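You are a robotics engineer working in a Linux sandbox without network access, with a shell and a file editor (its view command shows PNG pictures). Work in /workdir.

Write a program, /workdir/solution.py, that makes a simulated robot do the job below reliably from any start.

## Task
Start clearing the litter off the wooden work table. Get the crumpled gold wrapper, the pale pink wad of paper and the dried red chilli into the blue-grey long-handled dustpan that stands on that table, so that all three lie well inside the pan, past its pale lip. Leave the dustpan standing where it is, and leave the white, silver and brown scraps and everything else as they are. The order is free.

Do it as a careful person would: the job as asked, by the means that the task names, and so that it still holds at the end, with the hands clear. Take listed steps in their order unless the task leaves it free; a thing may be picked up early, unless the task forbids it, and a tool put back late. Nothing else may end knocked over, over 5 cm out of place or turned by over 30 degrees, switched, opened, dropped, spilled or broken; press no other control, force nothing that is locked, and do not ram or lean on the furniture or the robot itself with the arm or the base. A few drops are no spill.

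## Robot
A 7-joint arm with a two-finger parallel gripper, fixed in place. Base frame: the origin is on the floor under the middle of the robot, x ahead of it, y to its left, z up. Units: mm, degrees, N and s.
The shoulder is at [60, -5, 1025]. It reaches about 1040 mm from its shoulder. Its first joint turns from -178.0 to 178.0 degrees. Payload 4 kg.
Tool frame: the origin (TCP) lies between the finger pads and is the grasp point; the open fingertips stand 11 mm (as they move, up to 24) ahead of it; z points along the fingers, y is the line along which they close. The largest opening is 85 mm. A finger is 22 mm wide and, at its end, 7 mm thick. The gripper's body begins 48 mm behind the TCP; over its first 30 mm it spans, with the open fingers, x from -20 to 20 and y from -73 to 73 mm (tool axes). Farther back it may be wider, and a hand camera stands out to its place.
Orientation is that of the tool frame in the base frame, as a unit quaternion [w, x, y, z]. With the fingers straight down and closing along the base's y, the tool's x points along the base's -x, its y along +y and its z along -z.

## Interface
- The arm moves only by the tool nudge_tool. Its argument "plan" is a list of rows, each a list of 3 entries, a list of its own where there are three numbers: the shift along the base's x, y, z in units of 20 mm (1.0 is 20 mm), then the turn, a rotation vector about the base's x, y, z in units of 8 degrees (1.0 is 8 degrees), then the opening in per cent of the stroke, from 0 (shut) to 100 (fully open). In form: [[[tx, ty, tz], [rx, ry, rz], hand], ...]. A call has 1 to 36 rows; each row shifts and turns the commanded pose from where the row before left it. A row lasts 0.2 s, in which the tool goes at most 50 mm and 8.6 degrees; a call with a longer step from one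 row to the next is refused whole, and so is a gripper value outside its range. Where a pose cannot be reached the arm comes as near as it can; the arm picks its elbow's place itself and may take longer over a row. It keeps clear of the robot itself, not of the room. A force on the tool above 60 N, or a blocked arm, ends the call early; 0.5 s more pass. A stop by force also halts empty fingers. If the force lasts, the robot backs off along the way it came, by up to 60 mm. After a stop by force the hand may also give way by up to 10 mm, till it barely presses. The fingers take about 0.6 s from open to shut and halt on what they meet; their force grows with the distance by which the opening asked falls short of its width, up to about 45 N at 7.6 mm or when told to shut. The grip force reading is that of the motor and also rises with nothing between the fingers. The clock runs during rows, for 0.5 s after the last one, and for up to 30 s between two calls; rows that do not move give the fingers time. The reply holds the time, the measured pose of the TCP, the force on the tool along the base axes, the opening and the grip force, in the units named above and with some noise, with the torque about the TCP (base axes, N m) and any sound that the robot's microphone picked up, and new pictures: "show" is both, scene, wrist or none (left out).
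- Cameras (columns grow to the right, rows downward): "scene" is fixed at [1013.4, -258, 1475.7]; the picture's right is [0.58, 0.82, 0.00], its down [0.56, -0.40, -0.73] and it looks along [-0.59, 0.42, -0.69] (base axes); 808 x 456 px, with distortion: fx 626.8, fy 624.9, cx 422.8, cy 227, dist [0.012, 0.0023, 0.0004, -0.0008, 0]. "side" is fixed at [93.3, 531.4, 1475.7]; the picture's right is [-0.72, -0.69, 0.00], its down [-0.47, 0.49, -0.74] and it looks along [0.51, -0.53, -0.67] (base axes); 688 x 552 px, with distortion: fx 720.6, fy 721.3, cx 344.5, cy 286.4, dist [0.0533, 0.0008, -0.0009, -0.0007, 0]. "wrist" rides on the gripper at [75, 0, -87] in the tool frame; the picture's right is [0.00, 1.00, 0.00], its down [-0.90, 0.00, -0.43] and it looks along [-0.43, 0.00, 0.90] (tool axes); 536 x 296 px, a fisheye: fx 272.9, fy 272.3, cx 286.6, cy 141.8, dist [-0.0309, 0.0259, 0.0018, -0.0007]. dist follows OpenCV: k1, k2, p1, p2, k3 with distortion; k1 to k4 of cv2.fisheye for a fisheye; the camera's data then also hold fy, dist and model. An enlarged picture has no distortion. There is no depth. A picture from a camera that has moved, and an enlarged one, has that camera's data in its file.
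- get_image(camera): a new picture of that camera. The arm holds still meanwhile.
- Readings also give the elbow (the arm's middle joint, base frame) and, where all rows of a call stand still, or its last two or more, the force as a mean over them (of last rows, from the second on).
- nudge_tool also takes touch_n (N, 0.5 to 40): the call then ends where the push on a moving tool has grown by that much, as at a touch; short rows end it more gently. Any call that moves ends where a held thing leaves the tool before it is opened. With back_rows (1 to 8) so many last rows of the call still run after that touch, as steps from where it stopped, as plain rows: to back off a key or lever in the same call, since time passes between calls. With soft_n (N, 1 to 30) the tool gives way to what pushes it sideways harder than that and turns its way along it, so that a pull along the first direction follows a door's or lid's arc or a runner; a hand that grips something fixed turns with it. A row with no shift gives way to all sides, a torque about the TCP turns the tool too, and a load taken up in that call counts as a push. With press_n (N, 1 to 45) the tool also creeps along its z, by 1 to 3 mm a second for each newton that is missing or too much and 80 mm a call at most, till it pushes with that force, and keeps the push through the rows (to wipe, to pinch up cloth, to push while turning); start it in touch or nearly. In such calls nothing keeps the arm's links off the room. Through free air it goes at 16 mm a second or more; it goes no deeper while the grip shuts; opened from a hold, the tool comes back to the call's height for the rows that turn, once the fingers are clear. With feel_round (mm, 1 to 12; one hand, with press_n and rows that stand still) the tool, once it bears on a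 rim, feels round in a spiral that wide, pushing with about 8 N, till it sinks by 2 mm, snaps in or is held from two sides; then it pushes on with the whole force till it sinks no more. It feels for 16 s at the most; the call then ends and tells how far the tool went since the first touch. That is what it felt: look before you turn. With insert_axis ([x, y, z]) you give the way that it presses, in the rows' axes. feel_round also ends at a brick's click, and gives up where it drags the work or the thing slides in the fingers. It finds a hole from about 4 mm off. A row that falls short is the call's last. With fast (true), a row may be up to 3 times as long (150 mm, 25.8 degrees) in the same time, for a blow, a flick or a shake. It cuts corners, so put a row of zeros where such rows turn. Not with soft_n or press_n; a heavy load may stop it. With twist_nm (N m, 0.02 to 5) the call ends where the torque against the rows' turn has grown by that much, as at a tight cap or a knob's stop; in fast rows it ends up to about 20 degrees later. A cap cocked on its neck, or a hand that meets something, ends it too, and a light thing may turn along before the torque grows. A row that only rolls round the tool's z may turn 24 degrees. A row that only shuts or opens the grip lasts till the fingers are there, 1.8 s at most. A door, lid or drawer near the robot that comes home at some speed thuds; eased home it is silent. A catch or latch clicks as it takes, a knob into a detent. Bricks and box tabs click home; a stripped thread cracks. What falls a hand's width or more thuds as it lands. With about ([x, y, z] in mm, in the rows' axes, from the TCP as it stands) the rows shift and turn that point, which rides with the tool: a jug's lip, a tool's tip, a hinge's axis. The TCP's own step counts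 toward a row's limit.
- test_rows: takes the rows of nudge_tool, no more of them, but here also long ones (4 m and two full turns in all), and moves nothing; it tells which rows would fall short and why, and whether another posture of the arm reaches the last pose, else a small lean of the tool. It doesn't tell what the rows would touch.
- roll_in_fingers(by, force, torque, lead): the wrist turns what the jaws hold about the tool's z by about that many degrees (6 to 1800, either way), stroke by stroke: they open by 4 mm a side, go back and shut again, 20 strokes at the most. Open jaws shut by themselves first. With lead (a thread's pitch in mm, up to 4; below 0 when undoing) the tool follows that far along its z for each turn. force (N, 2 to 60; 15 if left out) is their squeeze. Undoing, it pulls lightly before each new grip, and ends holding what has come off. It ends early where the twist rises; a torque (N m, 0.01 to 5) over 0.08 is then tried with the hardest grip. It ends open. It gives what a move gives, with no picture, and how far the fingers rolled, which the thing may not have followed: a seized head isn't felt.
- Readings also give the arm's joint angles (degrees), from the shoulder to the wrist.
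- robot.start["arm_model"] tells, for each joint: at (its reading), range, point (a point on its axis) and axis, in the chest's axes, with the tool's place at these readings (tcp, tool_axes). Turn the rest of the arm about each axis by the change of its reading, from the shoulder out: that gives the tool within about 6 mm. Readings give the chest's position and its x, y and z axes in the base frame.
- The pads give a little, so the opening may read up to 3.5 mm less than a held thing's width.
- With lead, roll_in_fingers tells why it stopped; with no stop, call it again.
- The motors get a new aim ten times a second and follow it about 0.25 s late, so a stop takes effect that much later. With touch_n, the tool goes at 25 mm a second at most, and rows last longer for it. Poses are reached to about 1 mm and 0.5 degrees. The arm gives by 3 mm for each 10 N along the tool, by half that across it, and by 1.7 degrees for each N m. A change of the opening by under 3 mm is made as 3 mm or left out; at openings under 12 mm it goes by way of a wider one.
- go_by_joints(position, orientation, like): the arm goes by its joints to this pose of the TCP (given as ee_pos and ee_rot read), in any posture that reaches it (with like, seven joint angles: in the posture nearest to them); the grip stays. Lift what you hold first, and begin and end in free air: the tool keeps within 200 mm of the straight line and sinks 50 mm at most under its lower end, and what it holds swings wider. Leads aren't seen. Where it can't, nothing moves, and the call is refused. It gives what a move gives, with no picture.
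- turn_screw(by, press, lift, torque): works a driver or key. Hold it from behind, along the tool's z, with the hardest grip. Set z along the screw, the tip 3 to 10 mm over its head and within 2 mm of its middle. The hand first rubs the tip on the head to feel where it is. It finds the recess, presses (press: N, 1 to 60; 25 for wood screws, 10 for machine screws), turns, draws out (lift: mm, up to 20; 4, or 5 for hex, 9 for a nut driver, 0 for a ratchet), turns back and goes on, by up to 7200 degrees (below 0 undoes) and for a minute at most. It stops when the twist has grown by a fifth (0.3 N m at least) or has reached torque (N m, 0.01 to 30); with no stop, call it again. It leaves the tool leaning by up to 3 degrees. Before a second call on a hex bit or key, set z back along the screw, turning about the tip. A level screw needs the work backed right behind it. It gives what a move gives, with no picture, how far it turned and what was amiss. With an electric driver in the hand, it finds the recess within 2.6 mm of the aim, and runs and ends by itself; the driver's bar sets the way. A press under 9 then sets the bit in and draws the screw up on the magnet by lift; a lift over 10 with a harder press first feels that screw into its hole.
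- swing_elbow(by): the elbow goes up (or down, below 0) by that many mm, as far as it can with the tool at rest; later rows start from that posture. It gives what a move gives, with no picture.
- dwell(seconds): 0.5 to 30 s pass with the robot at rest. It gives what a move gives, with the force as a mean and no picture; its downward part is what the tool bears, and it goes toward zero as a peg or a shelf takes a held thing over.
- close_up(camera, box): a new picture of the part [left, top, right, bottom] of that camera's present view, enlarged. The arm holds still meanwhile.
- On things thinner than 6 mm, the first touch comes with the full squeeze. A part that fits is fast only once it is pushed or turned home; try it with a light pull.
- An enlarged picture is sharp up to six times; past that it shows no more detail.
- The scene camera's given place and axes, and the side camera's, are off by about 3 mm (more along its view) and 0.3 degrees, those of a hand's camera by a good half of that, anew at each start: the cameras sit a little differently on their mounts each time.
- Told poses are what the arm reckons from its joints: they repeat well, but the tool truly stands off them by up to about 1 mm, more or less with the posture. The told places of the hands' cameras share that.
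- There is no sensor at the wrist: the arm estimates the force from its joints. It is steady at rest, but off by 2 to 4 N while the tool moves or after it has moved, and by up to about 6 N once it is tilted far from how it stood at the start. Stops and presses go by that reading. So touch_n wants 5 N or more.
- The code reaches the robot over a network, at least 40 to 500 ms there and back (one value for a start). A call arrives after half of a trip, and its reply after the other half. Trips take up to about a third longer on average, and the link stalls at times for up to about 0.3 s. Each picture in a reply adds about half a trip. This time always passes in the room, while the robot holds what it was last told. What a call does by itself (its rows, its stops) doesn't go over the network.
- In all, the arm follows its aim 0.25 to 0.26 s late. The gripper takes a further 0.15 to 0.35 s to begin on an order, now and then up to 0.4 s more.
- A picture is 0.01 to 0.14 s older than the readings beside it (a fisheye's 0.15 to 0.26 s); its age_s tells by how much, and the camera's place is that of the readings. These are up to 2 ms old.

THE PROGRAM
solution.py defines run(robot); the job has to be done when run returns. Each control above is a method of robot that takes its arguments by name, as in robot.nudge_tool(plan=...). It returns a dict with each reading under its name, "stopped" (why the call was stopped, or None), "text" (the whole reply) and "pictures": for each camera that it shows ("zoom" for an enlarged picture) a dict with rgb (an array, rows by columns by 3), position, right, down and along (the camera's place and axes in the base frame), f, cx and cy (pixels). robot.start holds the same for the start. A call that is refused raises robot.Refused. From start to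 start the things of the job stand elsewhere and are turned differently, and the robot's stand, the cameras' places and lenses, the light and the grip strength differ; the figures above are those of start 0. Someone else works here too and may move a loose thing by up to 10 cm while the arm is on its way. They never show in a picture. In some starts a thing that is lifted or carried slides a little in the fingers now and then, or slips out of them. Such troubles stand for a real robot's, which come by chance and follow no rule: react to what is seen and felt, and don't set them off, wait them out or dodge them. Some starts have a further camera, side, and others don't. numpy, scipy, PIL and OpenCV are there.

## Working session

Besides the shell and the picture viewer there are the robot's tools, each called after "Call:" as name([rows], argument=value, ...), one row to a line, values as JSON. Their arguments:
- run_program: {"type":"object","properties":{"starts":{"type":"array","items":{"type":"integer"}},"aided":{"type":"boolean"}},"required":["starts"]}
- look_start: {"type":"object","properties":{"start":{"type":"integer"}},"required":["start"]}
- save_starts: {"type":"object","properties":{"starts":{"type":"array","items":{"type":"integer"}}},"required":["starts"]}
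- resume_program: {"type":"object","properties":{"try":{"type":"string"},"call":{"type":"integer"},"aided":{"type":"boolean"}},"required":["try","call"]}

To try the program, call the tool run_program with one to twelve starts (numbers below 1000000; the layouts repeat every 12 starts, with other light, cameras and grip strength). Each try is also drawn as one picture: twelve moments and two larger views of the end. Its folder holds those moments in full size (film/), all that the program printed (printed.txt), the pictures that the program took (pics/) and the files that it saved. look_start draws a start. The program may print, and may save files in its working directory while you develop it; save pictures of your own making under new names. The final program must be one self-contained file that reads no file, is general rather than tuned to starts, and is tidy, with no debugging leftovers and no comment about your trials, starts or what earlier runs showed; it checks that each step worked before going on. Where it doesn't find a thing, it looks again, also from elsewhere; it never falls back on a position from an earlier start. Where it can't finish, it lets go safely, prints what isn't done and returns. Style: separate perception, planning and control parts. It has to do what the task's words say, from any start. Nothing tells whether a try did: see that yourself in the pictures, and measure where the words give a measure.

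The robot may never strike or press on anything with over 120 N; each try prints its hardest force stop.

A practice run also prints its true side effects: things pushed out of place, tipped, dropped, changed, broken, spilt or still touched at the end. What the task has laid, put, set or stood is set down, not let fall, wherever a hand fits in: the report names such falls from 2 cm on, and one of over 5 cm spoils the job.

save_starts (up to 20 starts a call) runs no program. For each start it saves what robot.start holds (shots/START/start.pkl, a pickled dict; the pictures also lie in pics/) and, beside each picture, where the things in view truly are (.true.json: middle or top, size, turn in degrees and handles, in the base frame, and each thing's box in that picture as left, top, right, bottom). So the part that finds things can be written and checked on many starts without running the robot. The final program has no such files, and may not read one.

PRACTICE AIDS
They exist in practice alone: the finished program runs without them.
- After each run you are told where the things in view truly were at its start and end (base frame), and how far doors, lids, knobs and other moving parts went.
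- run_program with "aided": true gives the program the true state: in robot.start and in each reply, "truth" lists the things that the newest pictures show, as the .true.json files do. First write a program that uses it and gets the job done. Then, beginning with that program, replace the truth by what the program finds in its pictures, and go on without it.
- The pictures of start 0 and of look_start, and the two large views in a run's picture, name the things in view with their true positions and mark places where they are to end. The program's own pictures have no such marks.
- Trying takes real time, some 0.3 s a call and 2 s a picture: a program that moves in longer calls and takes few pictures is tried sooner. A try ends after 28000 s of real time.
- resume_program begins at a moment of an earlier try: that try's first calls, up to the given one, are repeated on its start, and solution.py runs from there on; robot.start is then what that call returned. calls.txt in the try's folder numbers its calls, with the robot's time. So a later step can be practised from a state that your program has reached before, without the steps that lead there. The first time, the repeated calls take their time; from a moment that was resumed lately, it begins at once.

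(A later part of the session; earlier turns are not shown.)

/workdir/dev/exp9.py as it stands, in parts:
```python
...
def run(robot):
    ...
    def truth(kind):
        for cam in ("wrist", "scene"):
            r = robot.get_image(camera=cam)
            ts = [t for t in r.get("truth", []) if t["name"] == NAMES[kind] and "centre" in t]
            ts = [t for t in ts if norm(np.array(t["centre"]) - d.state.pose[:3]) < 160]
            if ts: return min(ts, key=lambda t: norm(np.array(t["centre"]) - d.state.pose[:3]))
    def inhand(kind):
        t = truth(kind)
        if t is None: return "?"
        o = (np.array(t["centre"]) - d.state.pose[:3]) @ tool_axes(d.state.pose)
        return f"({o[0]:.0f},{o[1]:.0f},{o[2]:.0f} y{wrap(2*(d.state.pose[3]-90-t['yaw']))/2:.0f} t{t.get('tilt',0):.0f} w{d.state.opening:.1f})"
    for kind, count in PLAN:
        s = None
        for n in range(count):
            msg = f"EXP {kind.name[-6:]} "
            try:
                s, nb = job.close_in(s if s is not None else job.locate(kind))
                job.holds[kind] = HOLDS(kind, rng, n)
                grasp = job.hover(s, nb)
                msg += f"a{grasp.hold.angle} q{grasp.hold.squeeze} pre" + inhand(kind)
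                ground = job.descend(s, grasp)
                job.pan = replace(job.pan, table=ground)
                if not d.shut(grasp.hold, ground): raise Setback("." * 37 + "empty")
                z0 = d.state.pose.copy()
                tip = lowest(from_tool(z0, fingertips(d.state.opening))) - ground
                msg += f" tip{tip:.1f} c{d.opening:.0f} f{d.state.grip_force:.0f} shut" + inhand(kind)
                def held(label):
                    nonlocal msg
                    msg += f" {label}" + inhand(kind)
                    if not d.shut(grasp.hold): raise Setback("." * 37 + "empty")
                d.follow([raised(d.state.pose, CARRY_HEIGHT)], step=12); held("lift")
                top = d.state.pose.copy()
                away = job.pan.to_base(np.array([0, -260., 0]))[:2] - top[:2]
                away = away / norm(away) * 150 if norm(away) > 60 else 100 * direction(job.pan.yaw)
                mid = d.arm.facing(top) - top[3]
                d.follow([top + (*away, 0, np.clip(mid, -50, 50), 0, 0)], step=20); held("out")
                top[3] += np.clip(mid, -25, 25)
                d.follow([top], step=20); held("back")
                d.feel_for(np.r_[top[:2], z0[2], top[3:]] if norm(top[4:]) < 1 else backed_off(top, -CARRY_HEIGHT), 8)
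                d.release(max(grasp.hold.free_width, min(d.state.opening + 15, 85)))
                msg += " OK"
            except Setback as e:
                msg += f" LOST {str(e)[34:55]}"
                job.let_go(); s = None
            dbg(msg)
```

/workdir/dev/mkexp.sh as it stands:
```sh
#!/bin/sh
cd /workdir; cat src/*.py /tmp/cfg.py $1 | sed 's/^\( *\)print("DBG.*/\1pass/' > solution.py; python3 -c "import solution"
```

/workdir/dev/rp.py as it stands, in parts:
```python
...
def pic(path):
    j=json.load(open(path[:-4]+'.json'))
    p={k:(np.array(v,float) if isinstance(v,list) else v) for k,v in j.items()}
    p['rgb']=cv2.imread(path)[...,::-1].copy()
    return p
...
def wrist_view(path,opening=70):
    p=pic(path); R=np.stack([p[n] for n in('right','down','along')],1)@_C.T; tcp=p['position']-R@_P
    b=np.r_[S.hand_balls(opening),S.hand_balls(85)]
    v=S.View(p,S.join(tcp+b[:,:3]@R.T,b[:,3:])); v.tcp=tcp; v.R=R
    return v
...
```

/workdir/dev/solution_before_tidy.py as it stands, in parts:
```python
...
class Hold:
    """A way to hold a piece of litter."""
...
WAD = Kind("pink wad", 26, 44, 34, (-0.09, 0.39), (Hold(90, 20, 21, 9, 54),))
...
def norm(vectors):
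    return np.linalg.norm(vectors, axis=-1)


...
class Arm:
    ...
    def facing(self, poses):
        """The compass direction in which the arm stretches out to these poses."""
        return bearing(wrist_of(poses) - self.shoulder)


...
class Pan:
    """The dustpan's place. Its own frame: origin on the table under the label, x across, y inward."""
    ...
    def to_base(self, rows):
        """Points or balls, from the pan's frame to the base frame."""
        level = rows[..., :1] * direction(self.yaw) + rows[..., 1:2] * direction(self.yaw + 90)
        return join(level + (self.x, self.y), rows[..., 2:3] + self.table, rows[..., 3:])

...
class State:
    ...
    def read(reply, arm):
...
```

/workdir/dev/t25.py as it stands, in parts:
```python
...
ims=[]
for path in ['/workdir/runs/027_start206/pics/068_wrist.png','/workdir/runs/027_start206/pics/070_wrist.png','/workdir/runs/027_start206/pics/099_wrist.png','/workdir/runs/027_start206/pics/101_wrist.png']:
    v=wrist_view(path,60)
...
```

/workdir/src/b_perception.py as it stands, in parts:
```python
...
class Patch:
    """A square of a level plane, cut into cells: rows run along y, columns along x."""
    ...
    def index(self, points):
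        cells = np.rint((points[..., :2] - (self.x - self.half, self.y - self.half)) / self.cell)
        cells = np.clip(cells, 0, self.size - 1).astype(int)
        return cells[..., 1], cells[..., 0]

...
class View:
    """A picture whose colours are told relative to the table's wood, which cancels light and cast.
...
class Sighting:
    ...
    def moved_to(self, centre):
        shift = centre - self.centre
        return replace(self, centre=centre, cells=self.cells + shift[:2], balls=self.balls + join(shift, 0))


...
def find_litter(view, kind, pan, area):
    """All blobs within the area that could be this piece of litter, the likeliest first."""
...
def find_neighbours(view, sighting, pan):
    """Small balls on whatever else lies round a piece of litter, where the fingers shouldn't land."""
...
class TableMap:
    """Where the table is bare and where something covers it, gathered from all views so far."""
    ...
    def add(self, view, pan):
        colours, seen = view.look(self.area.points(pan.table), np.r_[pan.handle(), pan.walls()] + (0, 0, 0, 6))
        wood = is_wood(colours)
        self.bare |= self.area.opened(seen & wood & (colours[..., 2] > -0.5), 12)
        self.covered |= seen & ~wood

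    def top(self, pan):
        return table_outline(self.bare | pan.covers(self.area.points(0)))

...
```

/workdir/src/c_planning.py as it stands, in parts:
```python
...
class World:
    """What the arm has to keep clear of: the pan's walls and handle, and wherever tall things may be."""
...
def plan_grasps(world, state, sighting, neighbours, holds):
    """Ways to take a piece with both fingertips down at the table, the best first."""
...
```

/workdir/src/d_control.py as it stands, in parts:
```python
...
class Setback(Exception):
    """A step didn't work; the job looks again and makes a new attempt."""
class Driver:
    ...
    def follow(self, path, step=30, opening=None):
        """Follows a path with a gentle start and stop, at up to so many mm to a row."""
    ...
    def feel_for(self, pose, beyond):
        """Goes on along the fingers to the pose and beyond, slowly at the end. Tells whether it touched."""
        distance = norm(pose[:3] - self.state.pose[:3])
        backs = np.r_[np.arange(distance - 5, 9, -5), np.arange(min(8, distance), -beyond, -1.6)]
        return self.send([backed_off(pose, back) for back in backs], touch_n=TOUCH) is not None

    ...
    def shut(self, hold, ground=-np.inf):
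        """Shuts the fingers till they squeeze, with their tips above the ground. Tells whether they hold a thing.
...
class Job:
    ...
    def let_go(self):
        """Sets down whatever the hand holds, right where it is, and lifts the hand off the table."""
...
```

View /workdir/dev/w.png

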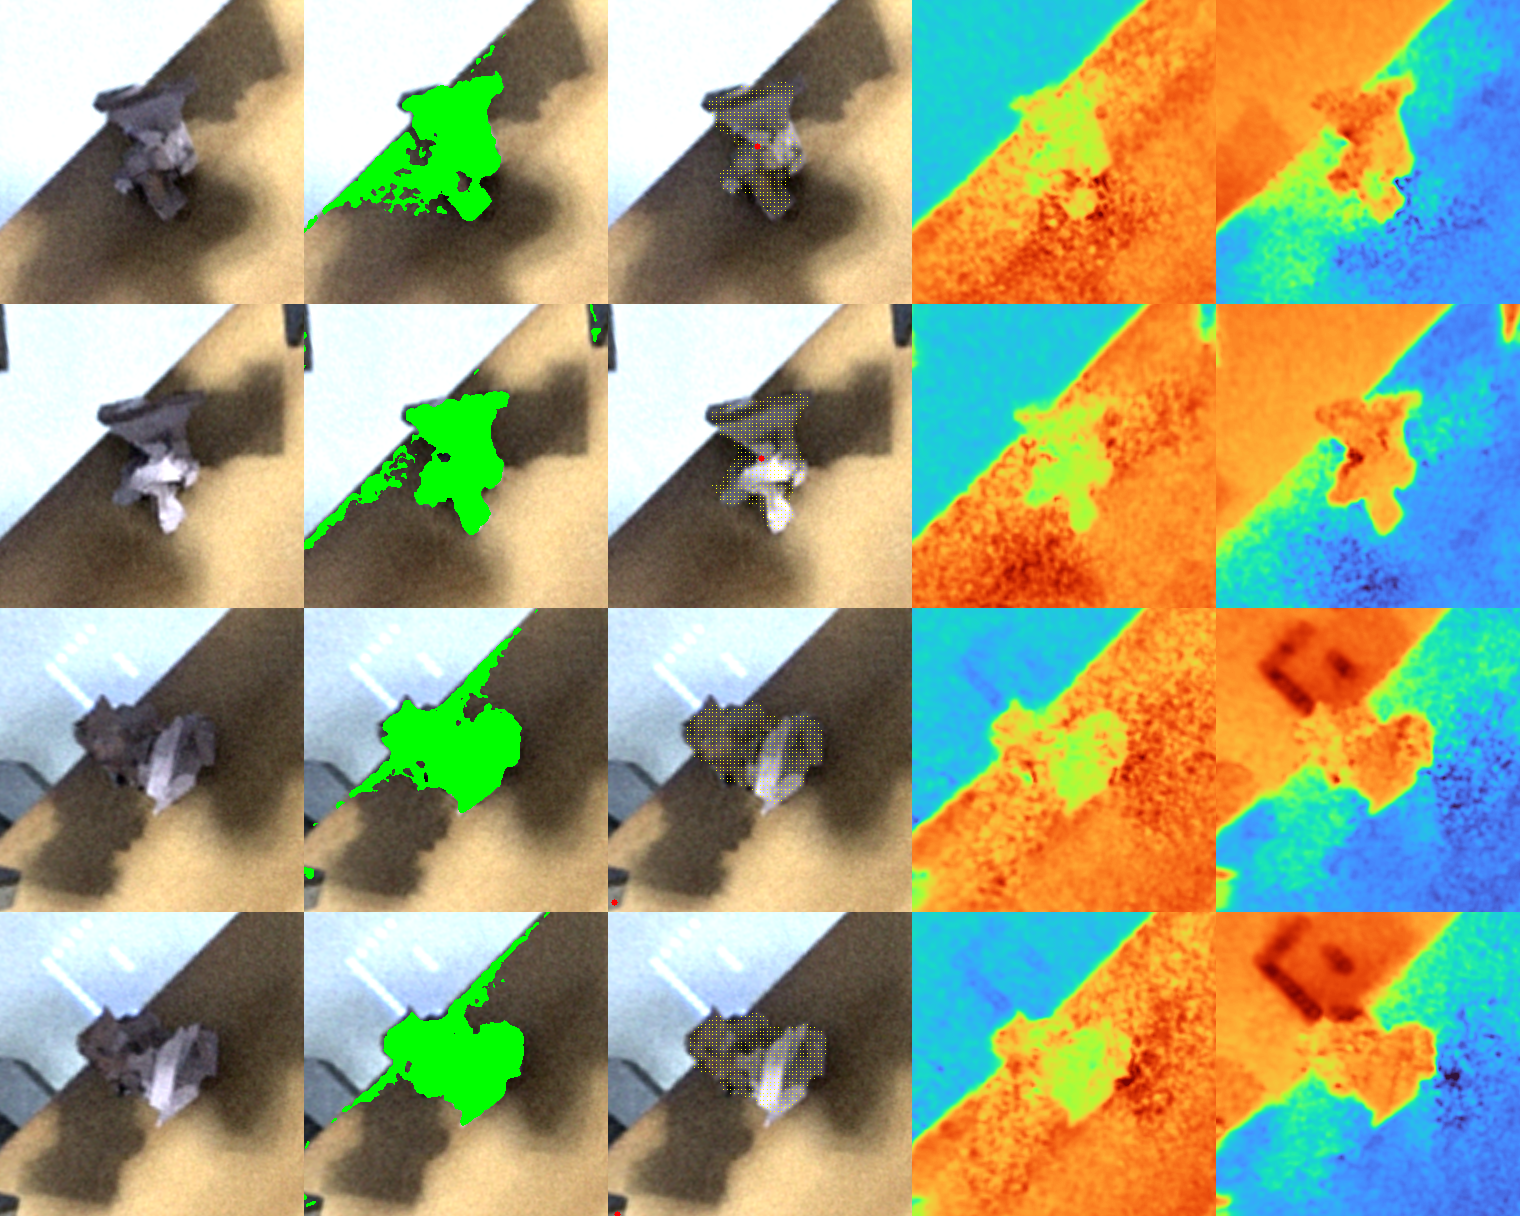

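View /workdir/runs/027_start206/film.png

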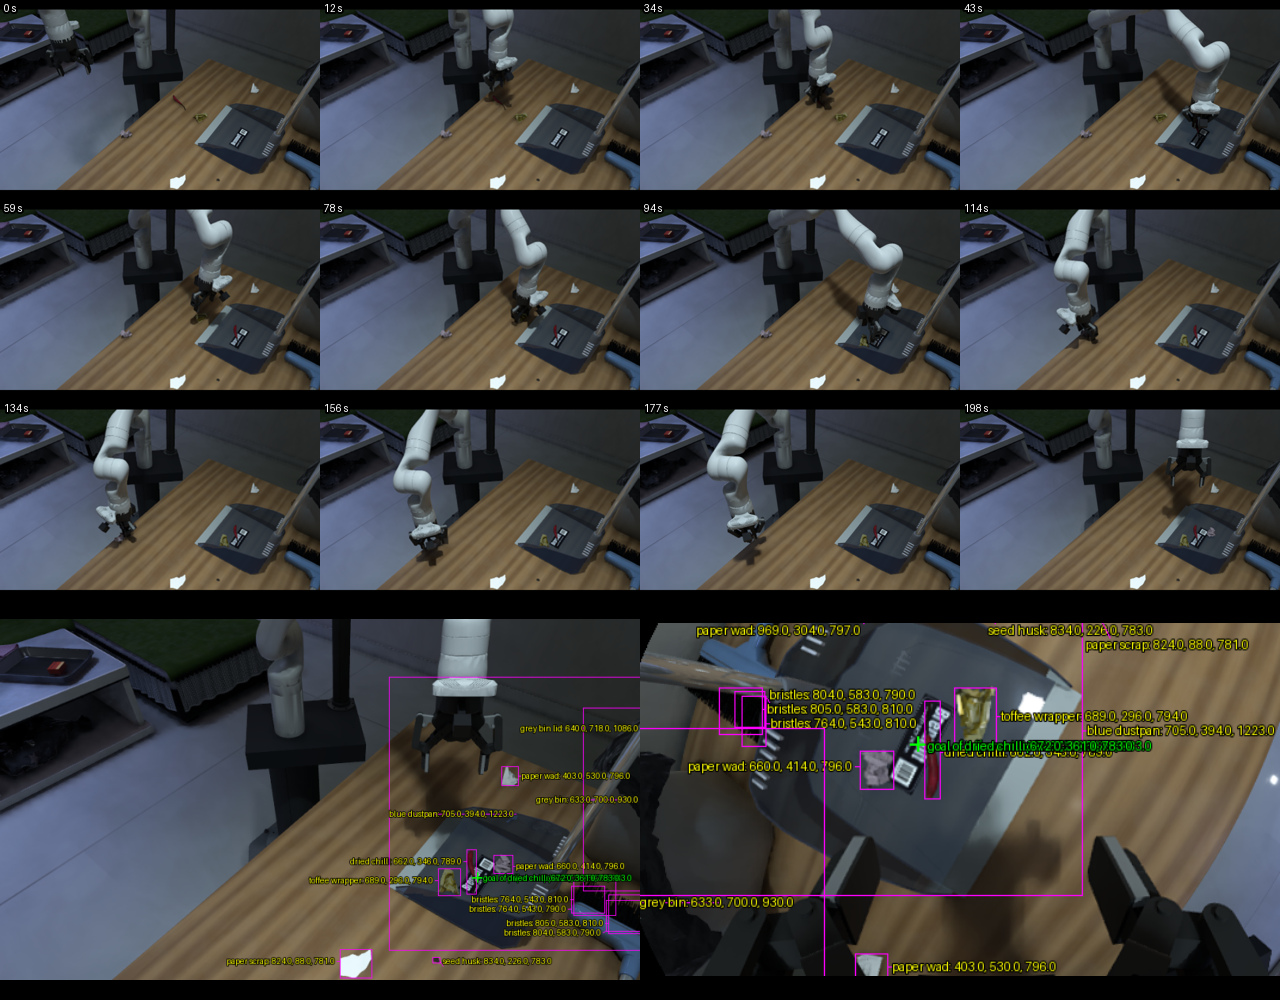

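```bash
cd /workdir && ls runs/027_start206/film; sed -n 70,97p runs/028_start206/dbg.txt | cut -c1-150
```

```text
00_0s.png
01_12s.png
02_34s.png
03_43s.png
04_59s.png
05_78s.png
06_94s.png
07_114s.png
08_134s.png
09_156s.png
10_177s.png
11_198s.png
   send 96.1 17 cmd 61.6 w 62.3 f 0.0 [605. -94. 879.  65.  -0.  -0.] None []
look pink wad [604.5 -96.4 793.4] 82 0.97 shift 3.2 op 62 cost 3.2
travel 0 [604. -96. 804.  82.   0.   0.] maxz 879.0
   send 98.9 6 cmd 57.0 w 57.2 f 0.0 [604. -96. 879.  82.   0.  -0.] None []
look pink wad [602.1 -95.8 793.4] 112 0.99 shift 2.5 op 57 cost 2.8
travel 0 [602. -96. 804. 112.   0.   0.] maxz 879.0
   send 102.2 8 cmd 66.3 w 66.2 f 0.2 [601. -96. 878. 112.  -1.  -0.] None []
   send 108.7 32 cmd 66.3 w 66.2 f 0.9 [602. -96. 797. 112.  -0.  -0.] stopped in row 29: the force on the tool changed by as much as was asked; the c
felt 780.2587846649166 True [601.9 -95.9 797.2 112.3  -0.3  -0.1]
   send 110.1 3 cmd 66.3 w 66.2 f 0.1 [601. -96. 804. 112.   0.   0.] None []
   send 111.7 2 cmd 62.3 w 62.3 f 0.0 [601. -96. 804. 112.   0.   0.] None []
   send 112.9 3 cmd 62.3 w 62.3 f 0.1 [602. -96. 805. 112.   0.   0.] None []
   send 114.0 2 cmd 58.3 w 58.3 f 0.1 [602. -96. 805. 112.   0.   0.] None []
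   send 115.5 2 cmd 54.3 w 54.4 f 0.0 [602. -96. 805. 112.   0.   0.] None []
   send 117.1 2 cmd 50.3 w 50.4 f 0.1 [602. -96. 805. 112.   0.   0.] None []
   send 118.2 2 cmd 46.3 w 46.4 f 0.0 [602. -96. 805. 112.   0.   0.] None []
   send 119.2 2 cmd 42.3 w 42.5 f 0.0 [602. -96. 805. 112.   0.   0.] None []
   send 120.3 2 cmd 38.3 w 38.5 f 0.0 [602. -96. 805. 112.   0.   0.] None []
   send 121.4 2 cmd 34.3 w 34.6 f 0.2 [602. -96. 805. 112.   0.   0.] None []
   send 122.8 2 cmd 30.3 w 31.3 f 2.1 [602. -96. 805. 112.   0.   0.] None []
   send 124.3 2 cmd 26.3 w 28.1 f 4.8 [602. -96. 805. 112.   0.   0.] None []
   send 125.7 2 cmd 22.3 w 25.6 f 9.2 [602. -96. 805. 112.   0.   0.] None []
   send 127.5 2 cmd 18.3 w 23.0 f 17.6 [602. -96. 805. 112.   0.   0.] None []
   send 129.4 2 cmd 14.3 w 22.3 f 23.2 [602. -96. 806. 112.   0.   0.] None []
   send 130.5 2 cmd 0 w 21.2 f 34.3 [602. -96. 806. 112.   0.   0.] None []
grip 21.2 [601.5 -95.6 805.5 112.3   0.4   0.4] 90 -90 0 34.3
   send 132.5 7 cmd 0 w 21.2 f 33.9 [602. -96. 847. 112.   0.   0.] None []
track scene [669.5 362.9 780.3 315.6] 0.93 5 False
```

```bash
cd /workdir && python3 - <<'E'
import cv2,sys,numpy as np
ims=[]
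for n in ['06_94s','07_114s','08_134s','09_156s']:
    i=cv2.imread(f'runs/027_start206/film/{n}.png'); h,w=i.shape[:2]
    i=cv2.resize(i[int(h*.45):int(h*.95),int(w*.22):int(w*.55)],(400,400),interpolation=cv2.INTER_CUBIC); i=np.clip(i*1.6,0,255).astype(np.uint8); cv2.putText(i,n,(5,20),0,0.6,(0,255,255),2); ims.append(i)
cv2.imwrite('dev/w.png',np.hstack(ims))
E
```

```text
(no output)
```

View /workdir/dev/w.png

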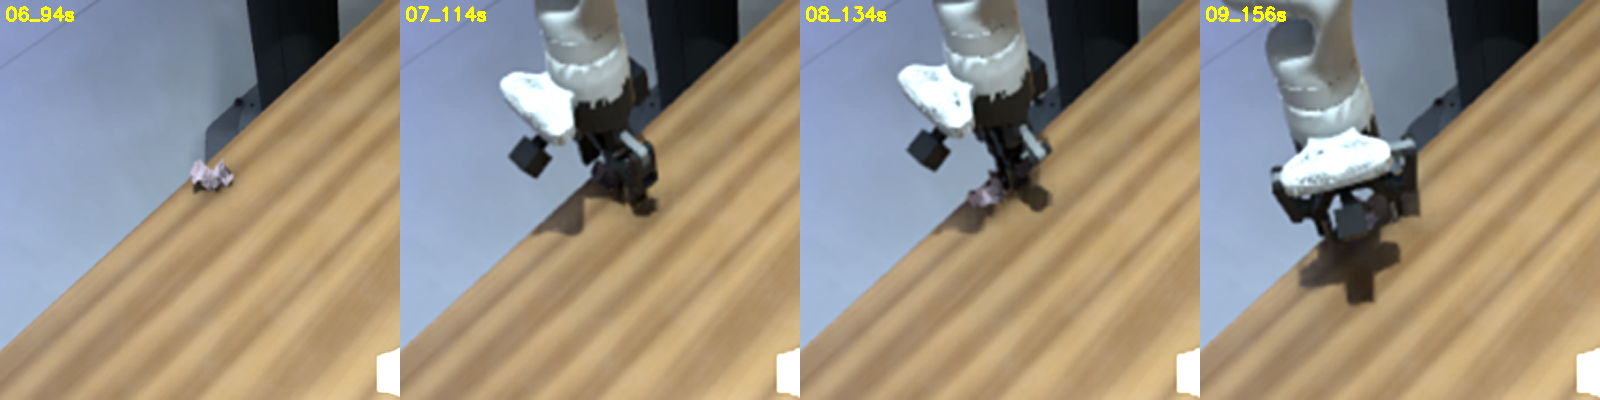

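```bash
cd /workdir && cat > dev/t26.py <<'E'
from rp import *
import rp
from dataclasses import replace
R='/workdir/runs/027_start206/pics/'
pan=S.Pan(672,361,780.4,-45)
tm=S.TableMap()
far=np.array([[0,0,3000,1.]])
for n in['000_scene','000_side','025_scene','064_scene']: tm.add(S.View(pic(R+n+'.png'),far),pan)
for n in['003_wrist','007_wrist','009_wrist','036_wrist','039_wrist','068_wrist','070_wrist']: tm.add(wrist_view(R+n+'.png',60),pan)
world=S.World(rp._arm,pan,tm)
v=wrist_view(R+'070_wrist.png',57)
s=S.find_litter(v,S.WAD,pan,S.Patch(603,-96,180,1.2))[0]
nb=S.find_neighbours(v,s,pan); print('neigh',len(nb),(nb[:,:2]-s.centre[:2]).round().tolist()[:60])
st=replace(rp._st,pose=np.r_[v.tcp,85,0,0])
for n in(nb,None):
    for g in S.plan_grasps(world,st,s,n,S.WAD.holds): print(g.pose.round(),round(g.opening),round(g.cost,1))
    print()
E
cd dev && python3 t26.py
```

```text
neigh 9 [[-66.0, 42.0], [2.0, 42.0], [-70.0, 46.0], [-38.0, 66.0], [-38.0, 70.0], [-34.0, 70.0], [-38.0, 74.0], [-34.0, 74.0], [30.0, 82.0]]
[601. -97. 804. 110.   0.   0.] 54 7.6
[601. -97. 804. -70.   0.   0.] 54 7.8
[600. -95. 805. 110.  -3.   9.] 54 8.4
[601. -99. 805. -70.   3.  -9.] 54 8.8

[601. -97. 804. 110.   0.   0.] 54 7.6
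[601. -97. 804. -70.   0.   0.] 54 7.8
[600. -95. 805. 110.  -3.   9.] 54 8.4
[600. -95. 805. -70.  -3.   9.] 54 8.8
```

```bash
cd /workdir && python3 - <<'E'
s=open('dev/exp9.py').read()
a=s.index('                away = job.pan'); b=s.index('                d.feel_for(np.r_[top')
s=s[:a]+'''                back = home - top[:2]
                top[:2] += back * min(1, 60 / (norm(back) + 1e-6))
                top[3] += np.clip(d.arm.facing(top) + rng.uniform(-40, 40) - top[3], -40, 40)
                d.follow([top], step=20); held("back")
'''+s[b:]
s=s.replace('    for kind, count in PLAN:','    home = job.pan.to_base(np.array([-30, -260., 0]))[:2]\n    for kind, count in PLAN:')
s=s.replace('job.let_go(); s = None','job.let_go(); s = None; t = truth(kind); msg += f" flew{norm(np.array(t[\'centre\'][:2]) - d.state.pose[:2]) if t else -1:.0f}"')
s=s.replace('if not d.shut(grasp.hold, ground): raise Setback("." * 37 + "empty")','if not d.shut(grasp.hold, ground): raise Setback("." * 37 + "shut empty")')
s=s.replace('msg += " OK"','msg += " OK"; s = s.moved_to(np.r_[d.state.pose[:2], s.centre[2]])')
open('dev/exp10.py','w').write(s)
E
cat > /tmp/cfg.py <<'E'
SEED=2
PLAN=[(WAD,26)]
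def HOLDS(kind,rng,n): return (Hold(int(rng.choice([50,60,70,80,90,100,110,120,130])),2,21,9,54),)
E
sh dev/mkexp.sh dev/exp10.py
```

```text
(no output)
```

Call:
run_program(starts=[204,209,206,23], aided=true)

```text
start 204: the program ran to its end; ended at 983 s after 574 calls; force stops 0; side effects: none; picture: runs/030_start204/film.png
truly, at the start (base frame, mm): paper wad middle [665.0, 6.0, 793.0], turned -177.0 degrees; blue dustpan top [636.0, 325.0, 783.0], turned -45.0 degrees; toffee wrapper middle [515.0, 108.0, 791.0], turned -127.0 degrees; dried chilli middle [448.0, 119.0, 786.0], turned -138.0 degrees; paper scrap middle [788.0, 53.0, 781.0], its own corners [[814.0, 44.0, 780.0], [802.0, 66.0, 783.0], [768.0, 80.0, 786.0], [776.0, 26.0, 780.0]], 100% lying open
truly, at the end (base frame, mm): paper wad middle [434.0, 161.0, 793.0], turned -174.0 degrees; blue dustpan top [636.0, 325.0, 783.0], turned -45.0 degrees; toffee wrapper middle [505.0, 99.0, 791.0], turned -124.0 degrees; dried chilli middle [454.0, 114.0, 786.0], turned -135.0 degrees; paper wad middle [368.0, 495.0, 796.0], turned 10.0 degrees; blue dustpan middle [669.0, 358.0, 1223.0], turned -45.0 degrees; seed husk middle [799.0, 191.0, 783.0], turned 73.0 degrees; paper scrap middle [788.0, 53.0, 781.0], its own corners [[814.0, 44.0, 780.0], [802.0, 66.0, 783.0], [768.0, 80.0, 786.0], [776.0, 26.0, 780.0]], 100% lying open
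truly, parts that move: bristles turns from -50 (shut) to 50 (open) degrees: -0.9 at the start, -0.9 to -0.9 on the way, -0.9 at the end; bristles turns from -50 (shut) to 50 (open) degrees: 0 at the start, 0 to 0 on the way, 0 at the end; bristles turns from -50 (shut) to 50 (open) degrees: -0.9 at the start, -0.9 to -0.9 on the way, -0.9 at the end

start 209: the program ran to its end; ended at 1240 s after 773 calls; force stops 0; side effects: none; picture: runs/030_start209/film.png
truly, at the start (base frame, mm): paper wad middle [541.0, 101.0, 793.0], turned -15.0 degrees; blue dustpan top [601.0, 361.0, 783.0], turned -45.0 degrees; toffee wrapper middle [338.0, 123.0, 791.0], turned 104.0 degrees; dried chilli middle [669.0, 137.0, 786.0], turned -5.0 degrees; blue dustpan middle [634.0, 394.0, 1223.0], turned -45.0 degrees; paper scrap middle [753.0, 88.0, 781.0], its own corners [[778.0, 79.0, 780.0], [766.0, 101.0, 783.0], [733.0, 116.0, 786.0], [741.0, 61.0, 780.0]], 100% lying open; seed husk middle [764.0, 226.0, 783.0], turned 73.0 degrees; foil shred middle [460.0, 488.0, 783.0], turned -68.0 degrees
truly, at the end (base frame, mm): paper wad middle [393.0, 206.0, 793.0], turned 44.0 degrees; blue dustpan top [601.0, 361.0, 783.0], turned -45.0 degrees; toffee wrapper middle [338.0, 123.0, 791.0], turned 104.0 degrees; dried chilli middle [669.0, 137.0, 786.0], turned -5.0 degrees; foil shred middle [460.0, 488.0, 783.0], turned -68.0 degrees; paper wad middle [332.0, 530.0, 796.0], turned 10.0 degrees; blue dustpan middle [634.0, 394.0, 1223.0], turned -45.0 degrees; seed husk middle [764.0, 226.0, 783.0], turned 73.0 degrees; paper scrap middle [753.0, 88.0, 781.0], its own corners [[778.0, 79.0, 780.0], [766.0, 101.0, 783.0], [733.0, 116.0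, 786.0], [741.0, 61.0, 780.0]], 100% lying open
truly, parts that move: bristles turns from -50 (shut) to 50 (open) degrees: -0.9 at the start, -0.9 to -0.9 on the way, -0.9 at the end; bristles turns from -50 (shut) to 50 (open) degrees: 0 at the start, 0 to 0 on the way, 0 at the end; bristles turns from -50 (shut) to 50 (open) degrees: -0.9 at the start, -0.9 to -0.9 on the way, -0.9 at the end

start 206: the program ran to its end; ended at 1581 s after 1282 calls; force stops 0; side effects: scrap on the floor; scrap was dropped, not set down; paper wad was let fall 79 cm into its place; picture: runs/030_start206/film.png
truly, at the start (base frame, mm): paper wad middle [604.0, -95.0, 793.0], turned -94.0 degrees; blue dustpan top [672.0, 361.0, 783.0], turned -45.0 degrees; toffee wrapper middle [553.0, 229.0, 791.0], turned -85.0 degrees; dried chilli middle [447.0, 146.0, 786.0], turned 23.0 degrees
truly, at the end (base frame, mm): paper wad middle [516.0, -135.0, 9.0], turned 157.0 degrees; blue dustpan top [672.0, 361.0, 783.0], turned -45.0 degrees; toffee wrapper middle [553.0, 229.0, 791.0], turned -85.0 degrees; dried chilli middle [447.0, 146.0, 786.0], turned 23.0 degrees
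truly, parts that move: left work table drawer slides from 0 (shut) to 330 (open) mm: 0 at the start, 0 to 0 on the way, 0 at the end; grey bin lid turns from 0 (shut) to 92 (open) degrees: 0.8 at the start, 0.8 to 0.8 on the way, 0.8 at the end; grey bin lid button slides from 0 (shut) to 4 (open) mm: -0 at the start, -0 to -0 on the way, -0 at the end; bristles turns from -50 (shut) to 50 (open) degrees: -0.9 at the start, -0.9 to -0.9 on the way, -0.9 at the end; bristles turns from -50 (shut) to 50 (open) degrees: 0 at the start, 0 to 0 on the way, 0 at the end; bristles turns from -50 (shut) to 50 (open) degrees: -0.9 at the start, -0.9 to -0.9 on the way, -0.9 at the end; right work table drawer slides from 0 (shut) to 330 (open) mm: 0 at the start, 0 to 0 on the way, 0 at the end

start 23: the program ran to its end; ended at 1289 s after 792 calls; force stops 0; side effects: none; picture: runs/030_start23/film.png
truly, at the start (base frame, mm): paper wad middle [819.0, 109.0, 793.0], turned 126.0 degrees; blue dustpan top [636.0, 325.0, 783.0], turned -45.0 degrees; toffee wrapper middle [319.0, 291.0, 791.0], turned 19.0 degrees; dried chilli middle [316.0, 159.0, 786.0], turned 93.0 degrees; paper wad middle [368.0, 495.0, 796.0], turned 10.0 degrees; grey bin lid button middle [538.0, 616.0, 1079.0], slid to -0.0 (shut 0.0, open 4.0); foil shred middle [495.0, 453.0, 783.0], turned -68.0 degrees; blue dustpan middle [669.0, 358.0, 1223.0], turned -45.0 degrees
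truly, at the end (base frame, mm): paper wad middle [431.0, 160.0, 793.0], turned -179.0 degrees; blue dustpan top [636.0, 325.0, 783.0], turned -45.0 degrees; toffee wrapper middle [319.0, 291.0, 791.0], turned 19.0 degrees; dried chilli middle [316.0, 159.0, 786.0], turned 93.0 degrees; paper wad middle [368.0, 495.0, 796.0], turned 10.0 degrees; blue dustpan middle [669.0, 358.0, 1223.0], turned -45.0 degrees; seed husk middle [799.0, 191.0, 783.0], turned 73.0 degrees; paper scrap middle [788.0, 53.0, 781.0], its own corners [[814.0, 44.0, 780.0], [802.0, 65.0, 783.0], [768.0, 80.0, 786.0], [776.0, 26.0, 780.0]], 100% lying open
truly, parts that move: grey bin lid button slides from 0 (shut) to 4 (open) mm: -0 at the start, -0 to -0 on the way, -0 at the end; grey bin lid turns from 0 (shut) to 92 (open) degrees: 0.8 at the start, 0.8 to 0.8 on the way, 0.8 at the end; bristles turns from -50 (shut) to 50 (open) degrees: -0.9 at the start, -0.9 to -0.9 on the way, -0.9 at the end; bristles turns from -50 (shut) to 50 (open) degrees: 0 at the start, 0 to 0 on the way, 0 at the end; bristles turns from -50 (shut) to 50 (open) degrees: -0.9 at the start, -0.9 to -0.9 on the way, -0.9 at the end; bristles turns from -50 (shut) to 50 (open) degrees: -0.9 at the start, -0.9 to -0.9 on the way, -0.9 at the end; bristles turns from -50 (shut) to 50 (open) degrees: 0 at the start, 0 to 0 on the way, 0 at the end
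```

```bash
cd /workdir && head -c 900 runs/030_start206/dbg.txt >/dev/null; grep EXP runs/030_start206/dbg.txt | head -3 | cut -c1-220; cat runs/030_*/dbg.txt | grep EXP | python3 -c "
import sys,re
rows=[]
for l in sys.stdin:
    m=re.search(r'a(\d+) q(\S+) pre\((\S+),(\S+),(\S+) y(\S+) t(\S+) w(\S+)\)(.*)',l)
    if not m: continue
    y=float(m[6])%180
    rest=re.sub(r'\s+',' ',m[9]); rest=re.sub(r' back\([^)]*\)','',rest); rest=re.sub(r' tip\S+ c\d+ f\d+','',rest)
    rows.append((y,m[1],m[3],m[7],rest))
for r in sorted(rows): print(*r)
" | cut -c1-110
```

```text
EXP nk wad a70 q9 pre(-6,0,92 y63 t0 w62.3) LOST ...shut empty flew-1
EXP nk wad  LOST  flew-1
EXP nk wad  LOST  flew-1
38.0 50 -1 0  shut(-1,-3,14 y37 t1 w26.3) lift(-1,-2,14 y37 t1 w26.3) OK
39.0 50 3 15  LOST e table beside it flew4
41.0 50 -1 0  shut(-0,-3,14 y41 t1 w26.3) lift(-1,-3,14 y41 t1 w26.3) OK
43.0 50 -1 0  shut(1,-3,13 y44 t1 w26.9) lift(1,-3,13 y44 t1 w26.9) OK
45.0 50 -4 0  shut(-3,3,12 y45 t2 w27.2) lift(-3,3,12 y45 t3 w27.2) OK
45.0 60 1 7  LOST e table beside it flew1
46.0 50 -1 0  shut(1,-3,13 y45 t2 w26.3) lift(1,-3,13 y45 t2 w26.3) OK
49.0 50 1 0  shut(2,-3,13 y49 t2 w26.3) lift(2,-3,13 y49 t2 w26.3) OK
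50.0 60 -1 0  shut(-0,-2,12 y51 t3 w26.0) lift(-1,-3,13 y51 t3 w26.3) OK
52.0 60 -2 0  LOST e table beside it flew3
52.0 60 1 0  shut(-5,-0,8 y86 t8 w22.1) lift(-5,-1,9 y86 t8 w22.1) OK
55.0 60 2 0  LOST ...shut empty flew35
56.0 50 2 0  LOST e table beside it flew5
58.0 60 -5 0  LOST ...shut empty flew59
60.0 60 2 0  shut(-14,1,11 y-81 t25 w21.3) lift(-14,1,11 y-81 t25 w21.3) OK
61.0 70 -4 0  LOST e table beside it flew4
61.0 70 -4 0  shut(6,-1,12 y-85 t12 w21.6) lift(6,-1,12 y-85 t12 w21.6) OK
61.0 70 0 0  LOST ...shut empty flew45
63.0 70 -6 0  LOST ...shut empty flew-1
63.0 70 -6 0  LOST e table beside it flew7
64.0 70 1 0  shut(-6,2,11 y-83 t4 w22.1) lift(-6,2,10 y-83 t4 w22.1) OK
65.0 50 5 40  LOST e table beside it flew5
65.0 70 -5 0  shut(-1,-2,13 y-84 t1 w22.9) lift(-1,-2,13 y-84 t1 w22.9) OK
65.0 70 -6 0  shut(-3,1,7 y83 t17 w21.2) lift(-2,0,7 y83 t17 w21.2) OK
66.0 70 -5 0  shut(-4,1,8 y83 t17 w21.2) lift(-4,1,9 y83 t17 w21.2) OK
67.0 70 -5 0  shut(1,-1,13 y-87 t3 w22.3) lift(1,-1,13 y-87 t3 w22.3) OK
68.0 60 3 0  shut(-2,1,13 y-89 t2 w22.7) lift(-2,1,13 y-89 t2 w22.7) OK
68.0 80 -5 0  LOST e table beside it flew12
70.0 90 -1 0  shut(-2,-1,23 y86 t1 w22.7) lift(-3,-0,23 y86 t1 w22.7) OK
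71.0 70 -5 0  shut(-2,0,11 y90 t3 w22.3) lift(-2,0,11 y90 t4 w22.3) OK
71.0 80 -0 0  shut(-3,0,11 y89 t4 w21.3) lift(-3,0,11 y89 t4 w21.3) OK
73.0 70 4 0  shut(-1,-1,10 y85 t26 w20.7) lift(-2,-0,10 y85 t25 w20.7) OK
75.0 80 -5 0  shut(-0,-0,13 y-90 t4 w22.3) lift(-0,-0,13 y-90 t4 w22.3) OK
76.0 80 -3 0  shut(-0,1,8 y84 t18 w21.2) lift(-0,1,8 y84 t18 w21.2) OK
76.0 80 -4 0  shut(-0,0,3 y84 t19 w20.9) lift(-0,0,3 y84 t19 w20.9) OK
76.0 90 2 0  shut(-4,3,12 y-80 t3 w22.4) lift(-4,2,13 y-80 t3 w22.4) OK
77.0 80 -5 0  shut(-6,0,-2 y83 t18 w20.9) lift(-6,0,-2 y83 t17 w20.9) OK
77.0 90 -0 0  shut(-2,0,11 y89 t5 w21.6) lift(-2,-0,11 y89 t5 w21.6) OK
79.0 90 2 0  shut(4,-1,8 y83 t16 w22.1) lift(4,-1,8 y83 t16 w22.1) OK
80.0 100 1 23  LOST e table beside it flew2
80.0 80 3 0  shut(0,0,10 y85 t21 w20.7) lift(0,-1,10 y85 t21 w20.7) OK
82.0 90 -4 0  LOST e table beside it flew5
84.0 90 -4 0  shut(-3,1,10 y83 t17 w21.2) lift(-3,1,9 y83 t17 w21.2) OK
85.0 90 -5 0  shut(-5,1,18 y-84 t2 w22.1) lift(-5,2,18 y-85 t2 w22.1) OK
85.0 90 3 0  shut(4,-0,8 y83 t15 w20.4) lift(4,0,8 y83 t15 w20.4) OK
86.0 90 -5 0  shut(-5,1,8 y84 t19 w21.2) lift(-4,0,8 y84 t19 w21.2) OK
87.0 90 -4 0  shut(-4,0,13 y89 t3 w23.2) lift(-4,-0,13 y89 t3 w23.2) OK
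91.0 90 -4 0  shut(-4,-1,11 y-87 t6 w22.3) lift(-4,-1,11 y-87 t6 w22.3) OK
92.0 100 1 0  shut(1,0,13 y-89 t2 w22.1) lift(-0,0,12 y-89 t2 w22.1) OK
93.0 100 -2 0  shut(-1,1,12 y90 t1 w22.7) lift(-1,-0,12 y90 t1 w22.7) OK
93.0 100 1 0  shut(2,1,11 y-88 t1 w23.5) lift(3,1,12 y-88 t1 w23.5) OK
93.0 100 2 0  shut(2,1,13 y-87 t1 w22.4) lift(1,1,13 y-87 t1 w22.4) OK
96.0 90 3 0  shut(2,1,13 y-85 t2 w22.4) lift(3,2,13 y-85 t2 w22.4) OK
98.0 100 -5 0  shut(-5,-2,12 y-82 t2 w22.9) lift(-6,-3,12 y-82 t2 w22.9) OK
98.0 100 1 0  shut(1,2,13 y-83 t1 w22.1) lift(1,2,13 y-83 t1 w22.1) OK
100.0 100 -4 0  shut(-4,-2,12 y-80 t2 w22.3) lift(-5,-2,12 y-80 t2 w22.3) OK
103.0 120 -6 0  shut(-6,-3,12 y-78 t1 w22.9) lift(-5,-3,12 y-78 t1 w22.9) OK
104.0 100 3 0  shut(2,3,12 y-78 t1 w23.2) lift(2,4,13 y-77 t1 w23.2) OK
105.0 110 -3 0  shut(-3,-3,12 y-79 t3 w22.9) lift(-2,-2,12 y-79 t3 w22.9) OK
106.0 110 -2 0  shut(-4,-3,13 y-77 t0 w22.9) lift(-4,-3,13 y-77 t0 w22.9) OK
106.0 110 1 0  shut(1,3,13 y-77 t3 w22.1) lift(0,4,13 y-77 t3 w22.1) OK
107.0 110 2 0  shut(3,3,13 y-77 t0 w23.5) lift(3,3,13 y-77 t1 w23.5) OK
108.0 110 -4 0  shut(-3,-3,13 y-78 t1 w22.9) lift(-3,-3,13 y-78 t1 w22.9) OK
109.0 110 5 40  shut(5,1,21 y-72 t47 w21.6) lift(4,1,21 y-72 t47 w21.6) OK
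109.0 120 -4 0  shut(-4,-3,12 y-78 t1 w22.9) lift(-3,-3,12 y-78 t1 w22.9) OK
110.0 120 -0 0  shut(-8,2,14 y-82 t2 w19.9) lift(-8,2,14 y-82 t2 w19.9) OK
110.0 120 -4 0  shut(-5,-3,12 y-78 t0 w22.9) lift(-5,-3,12 y-78 t0 w22.9) OK
110.0 120 1 0  shut(2,3,17 y-80 t0 w23.2) lift(2,2,17 y-80 t0 w23.5) OK
113.0 120 1 0  shut(0,2,14 y-83 t1 w22.1) lift(-1,2,14 y-83 t1 w22.1) OK
115.0 120 -5 0  shut(-4,-2,12 y-79 t3 w22.9) lift(-3,-3,13 y-79 t3 w22.9) OK
115.0 120 1 0  shut(9,3,11 y-82 t2 w22.4) lift(9,3,12 y-82 t2 w22.4) OK
115.0 130 1 6  shut(1,2,10 y-84 t12 w23.5) lift(1,1,11 y-84 t12 w23.5) OK
117.0 120 -3 0  shut(-2,-3,10 y-74 t9 w22.3) lift(-2,-3,10 y-74 t9 w22.3) OK
119.0 120 1 0  shut(5,2,11 y-83 t4 w22.4) lift(5,2,12 y-83 t4 w22.4) OK
121.0 130 -4 0  shut(-1,-3,12 y-79 t2 w22.9) lift(-1,-3,12 y-79 t2 w22.9) OK
122.0 120 1 0  shut(-2,2,12 y-81 t1 w21.6) lift(-2,2,12 y-81 t1 w21.6) OK
126.0 130 -2 0  LOST e table beside it flew3
129.0 130 1 0  shut(6,3,13 y-80 t0 w22.1) lift(6,3,14 y-80 t0 w22.1) OK
130.0 130 2 0  shut(-8,3,10 y-82 t19 w20.4) lift(-9,3,10 y-82 t19 w20.4) OK
```

```bash
cd /workdir && for s in 204 209 23; do echo $s $(grep -c "beside it" runs/030_start$s/dbg.txt); done; grep -B3 "EXP.*beside it" runs/030_start209/dbg.txt runs/030_start23/dbg.txt -h | cut -c1-170 | head -30
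python3 - <<'E'
s=open('/workdir/dev/exp10.py').read()
s=s.replace('np.array([-30, -260., 0])','np.array([HOMEX, -230., 0])')
s=s.replace('job.let_go(); s = None; t = truth(kind);','job.let_go(); s = None; t = truth(kind); lost += t is None;')
s=s.replace('            msg = f"EXP {kind','            if lost > 1: return\n            msg = f"EXP {kind').replace('    for kind, count in PLAN:','    lost = 0\n    for kind, count in PLAN:')
open('/workdir/dev/exp10.py','w').write(s)
E
cat > /tmp/cfg.py <<'E'
SEED=3
HOMEX=60
PLAN=[(WAD,24)]
def HOLDS(kind,rng,n): return (Hold(int(rng.choice([60,65,70,80,90,100,110,120,130,140])),2,26,2.5,54),)
E
sh dev/mkexp.sh dev/exp10.py
```

```text
204 11
209 0
23 0
```

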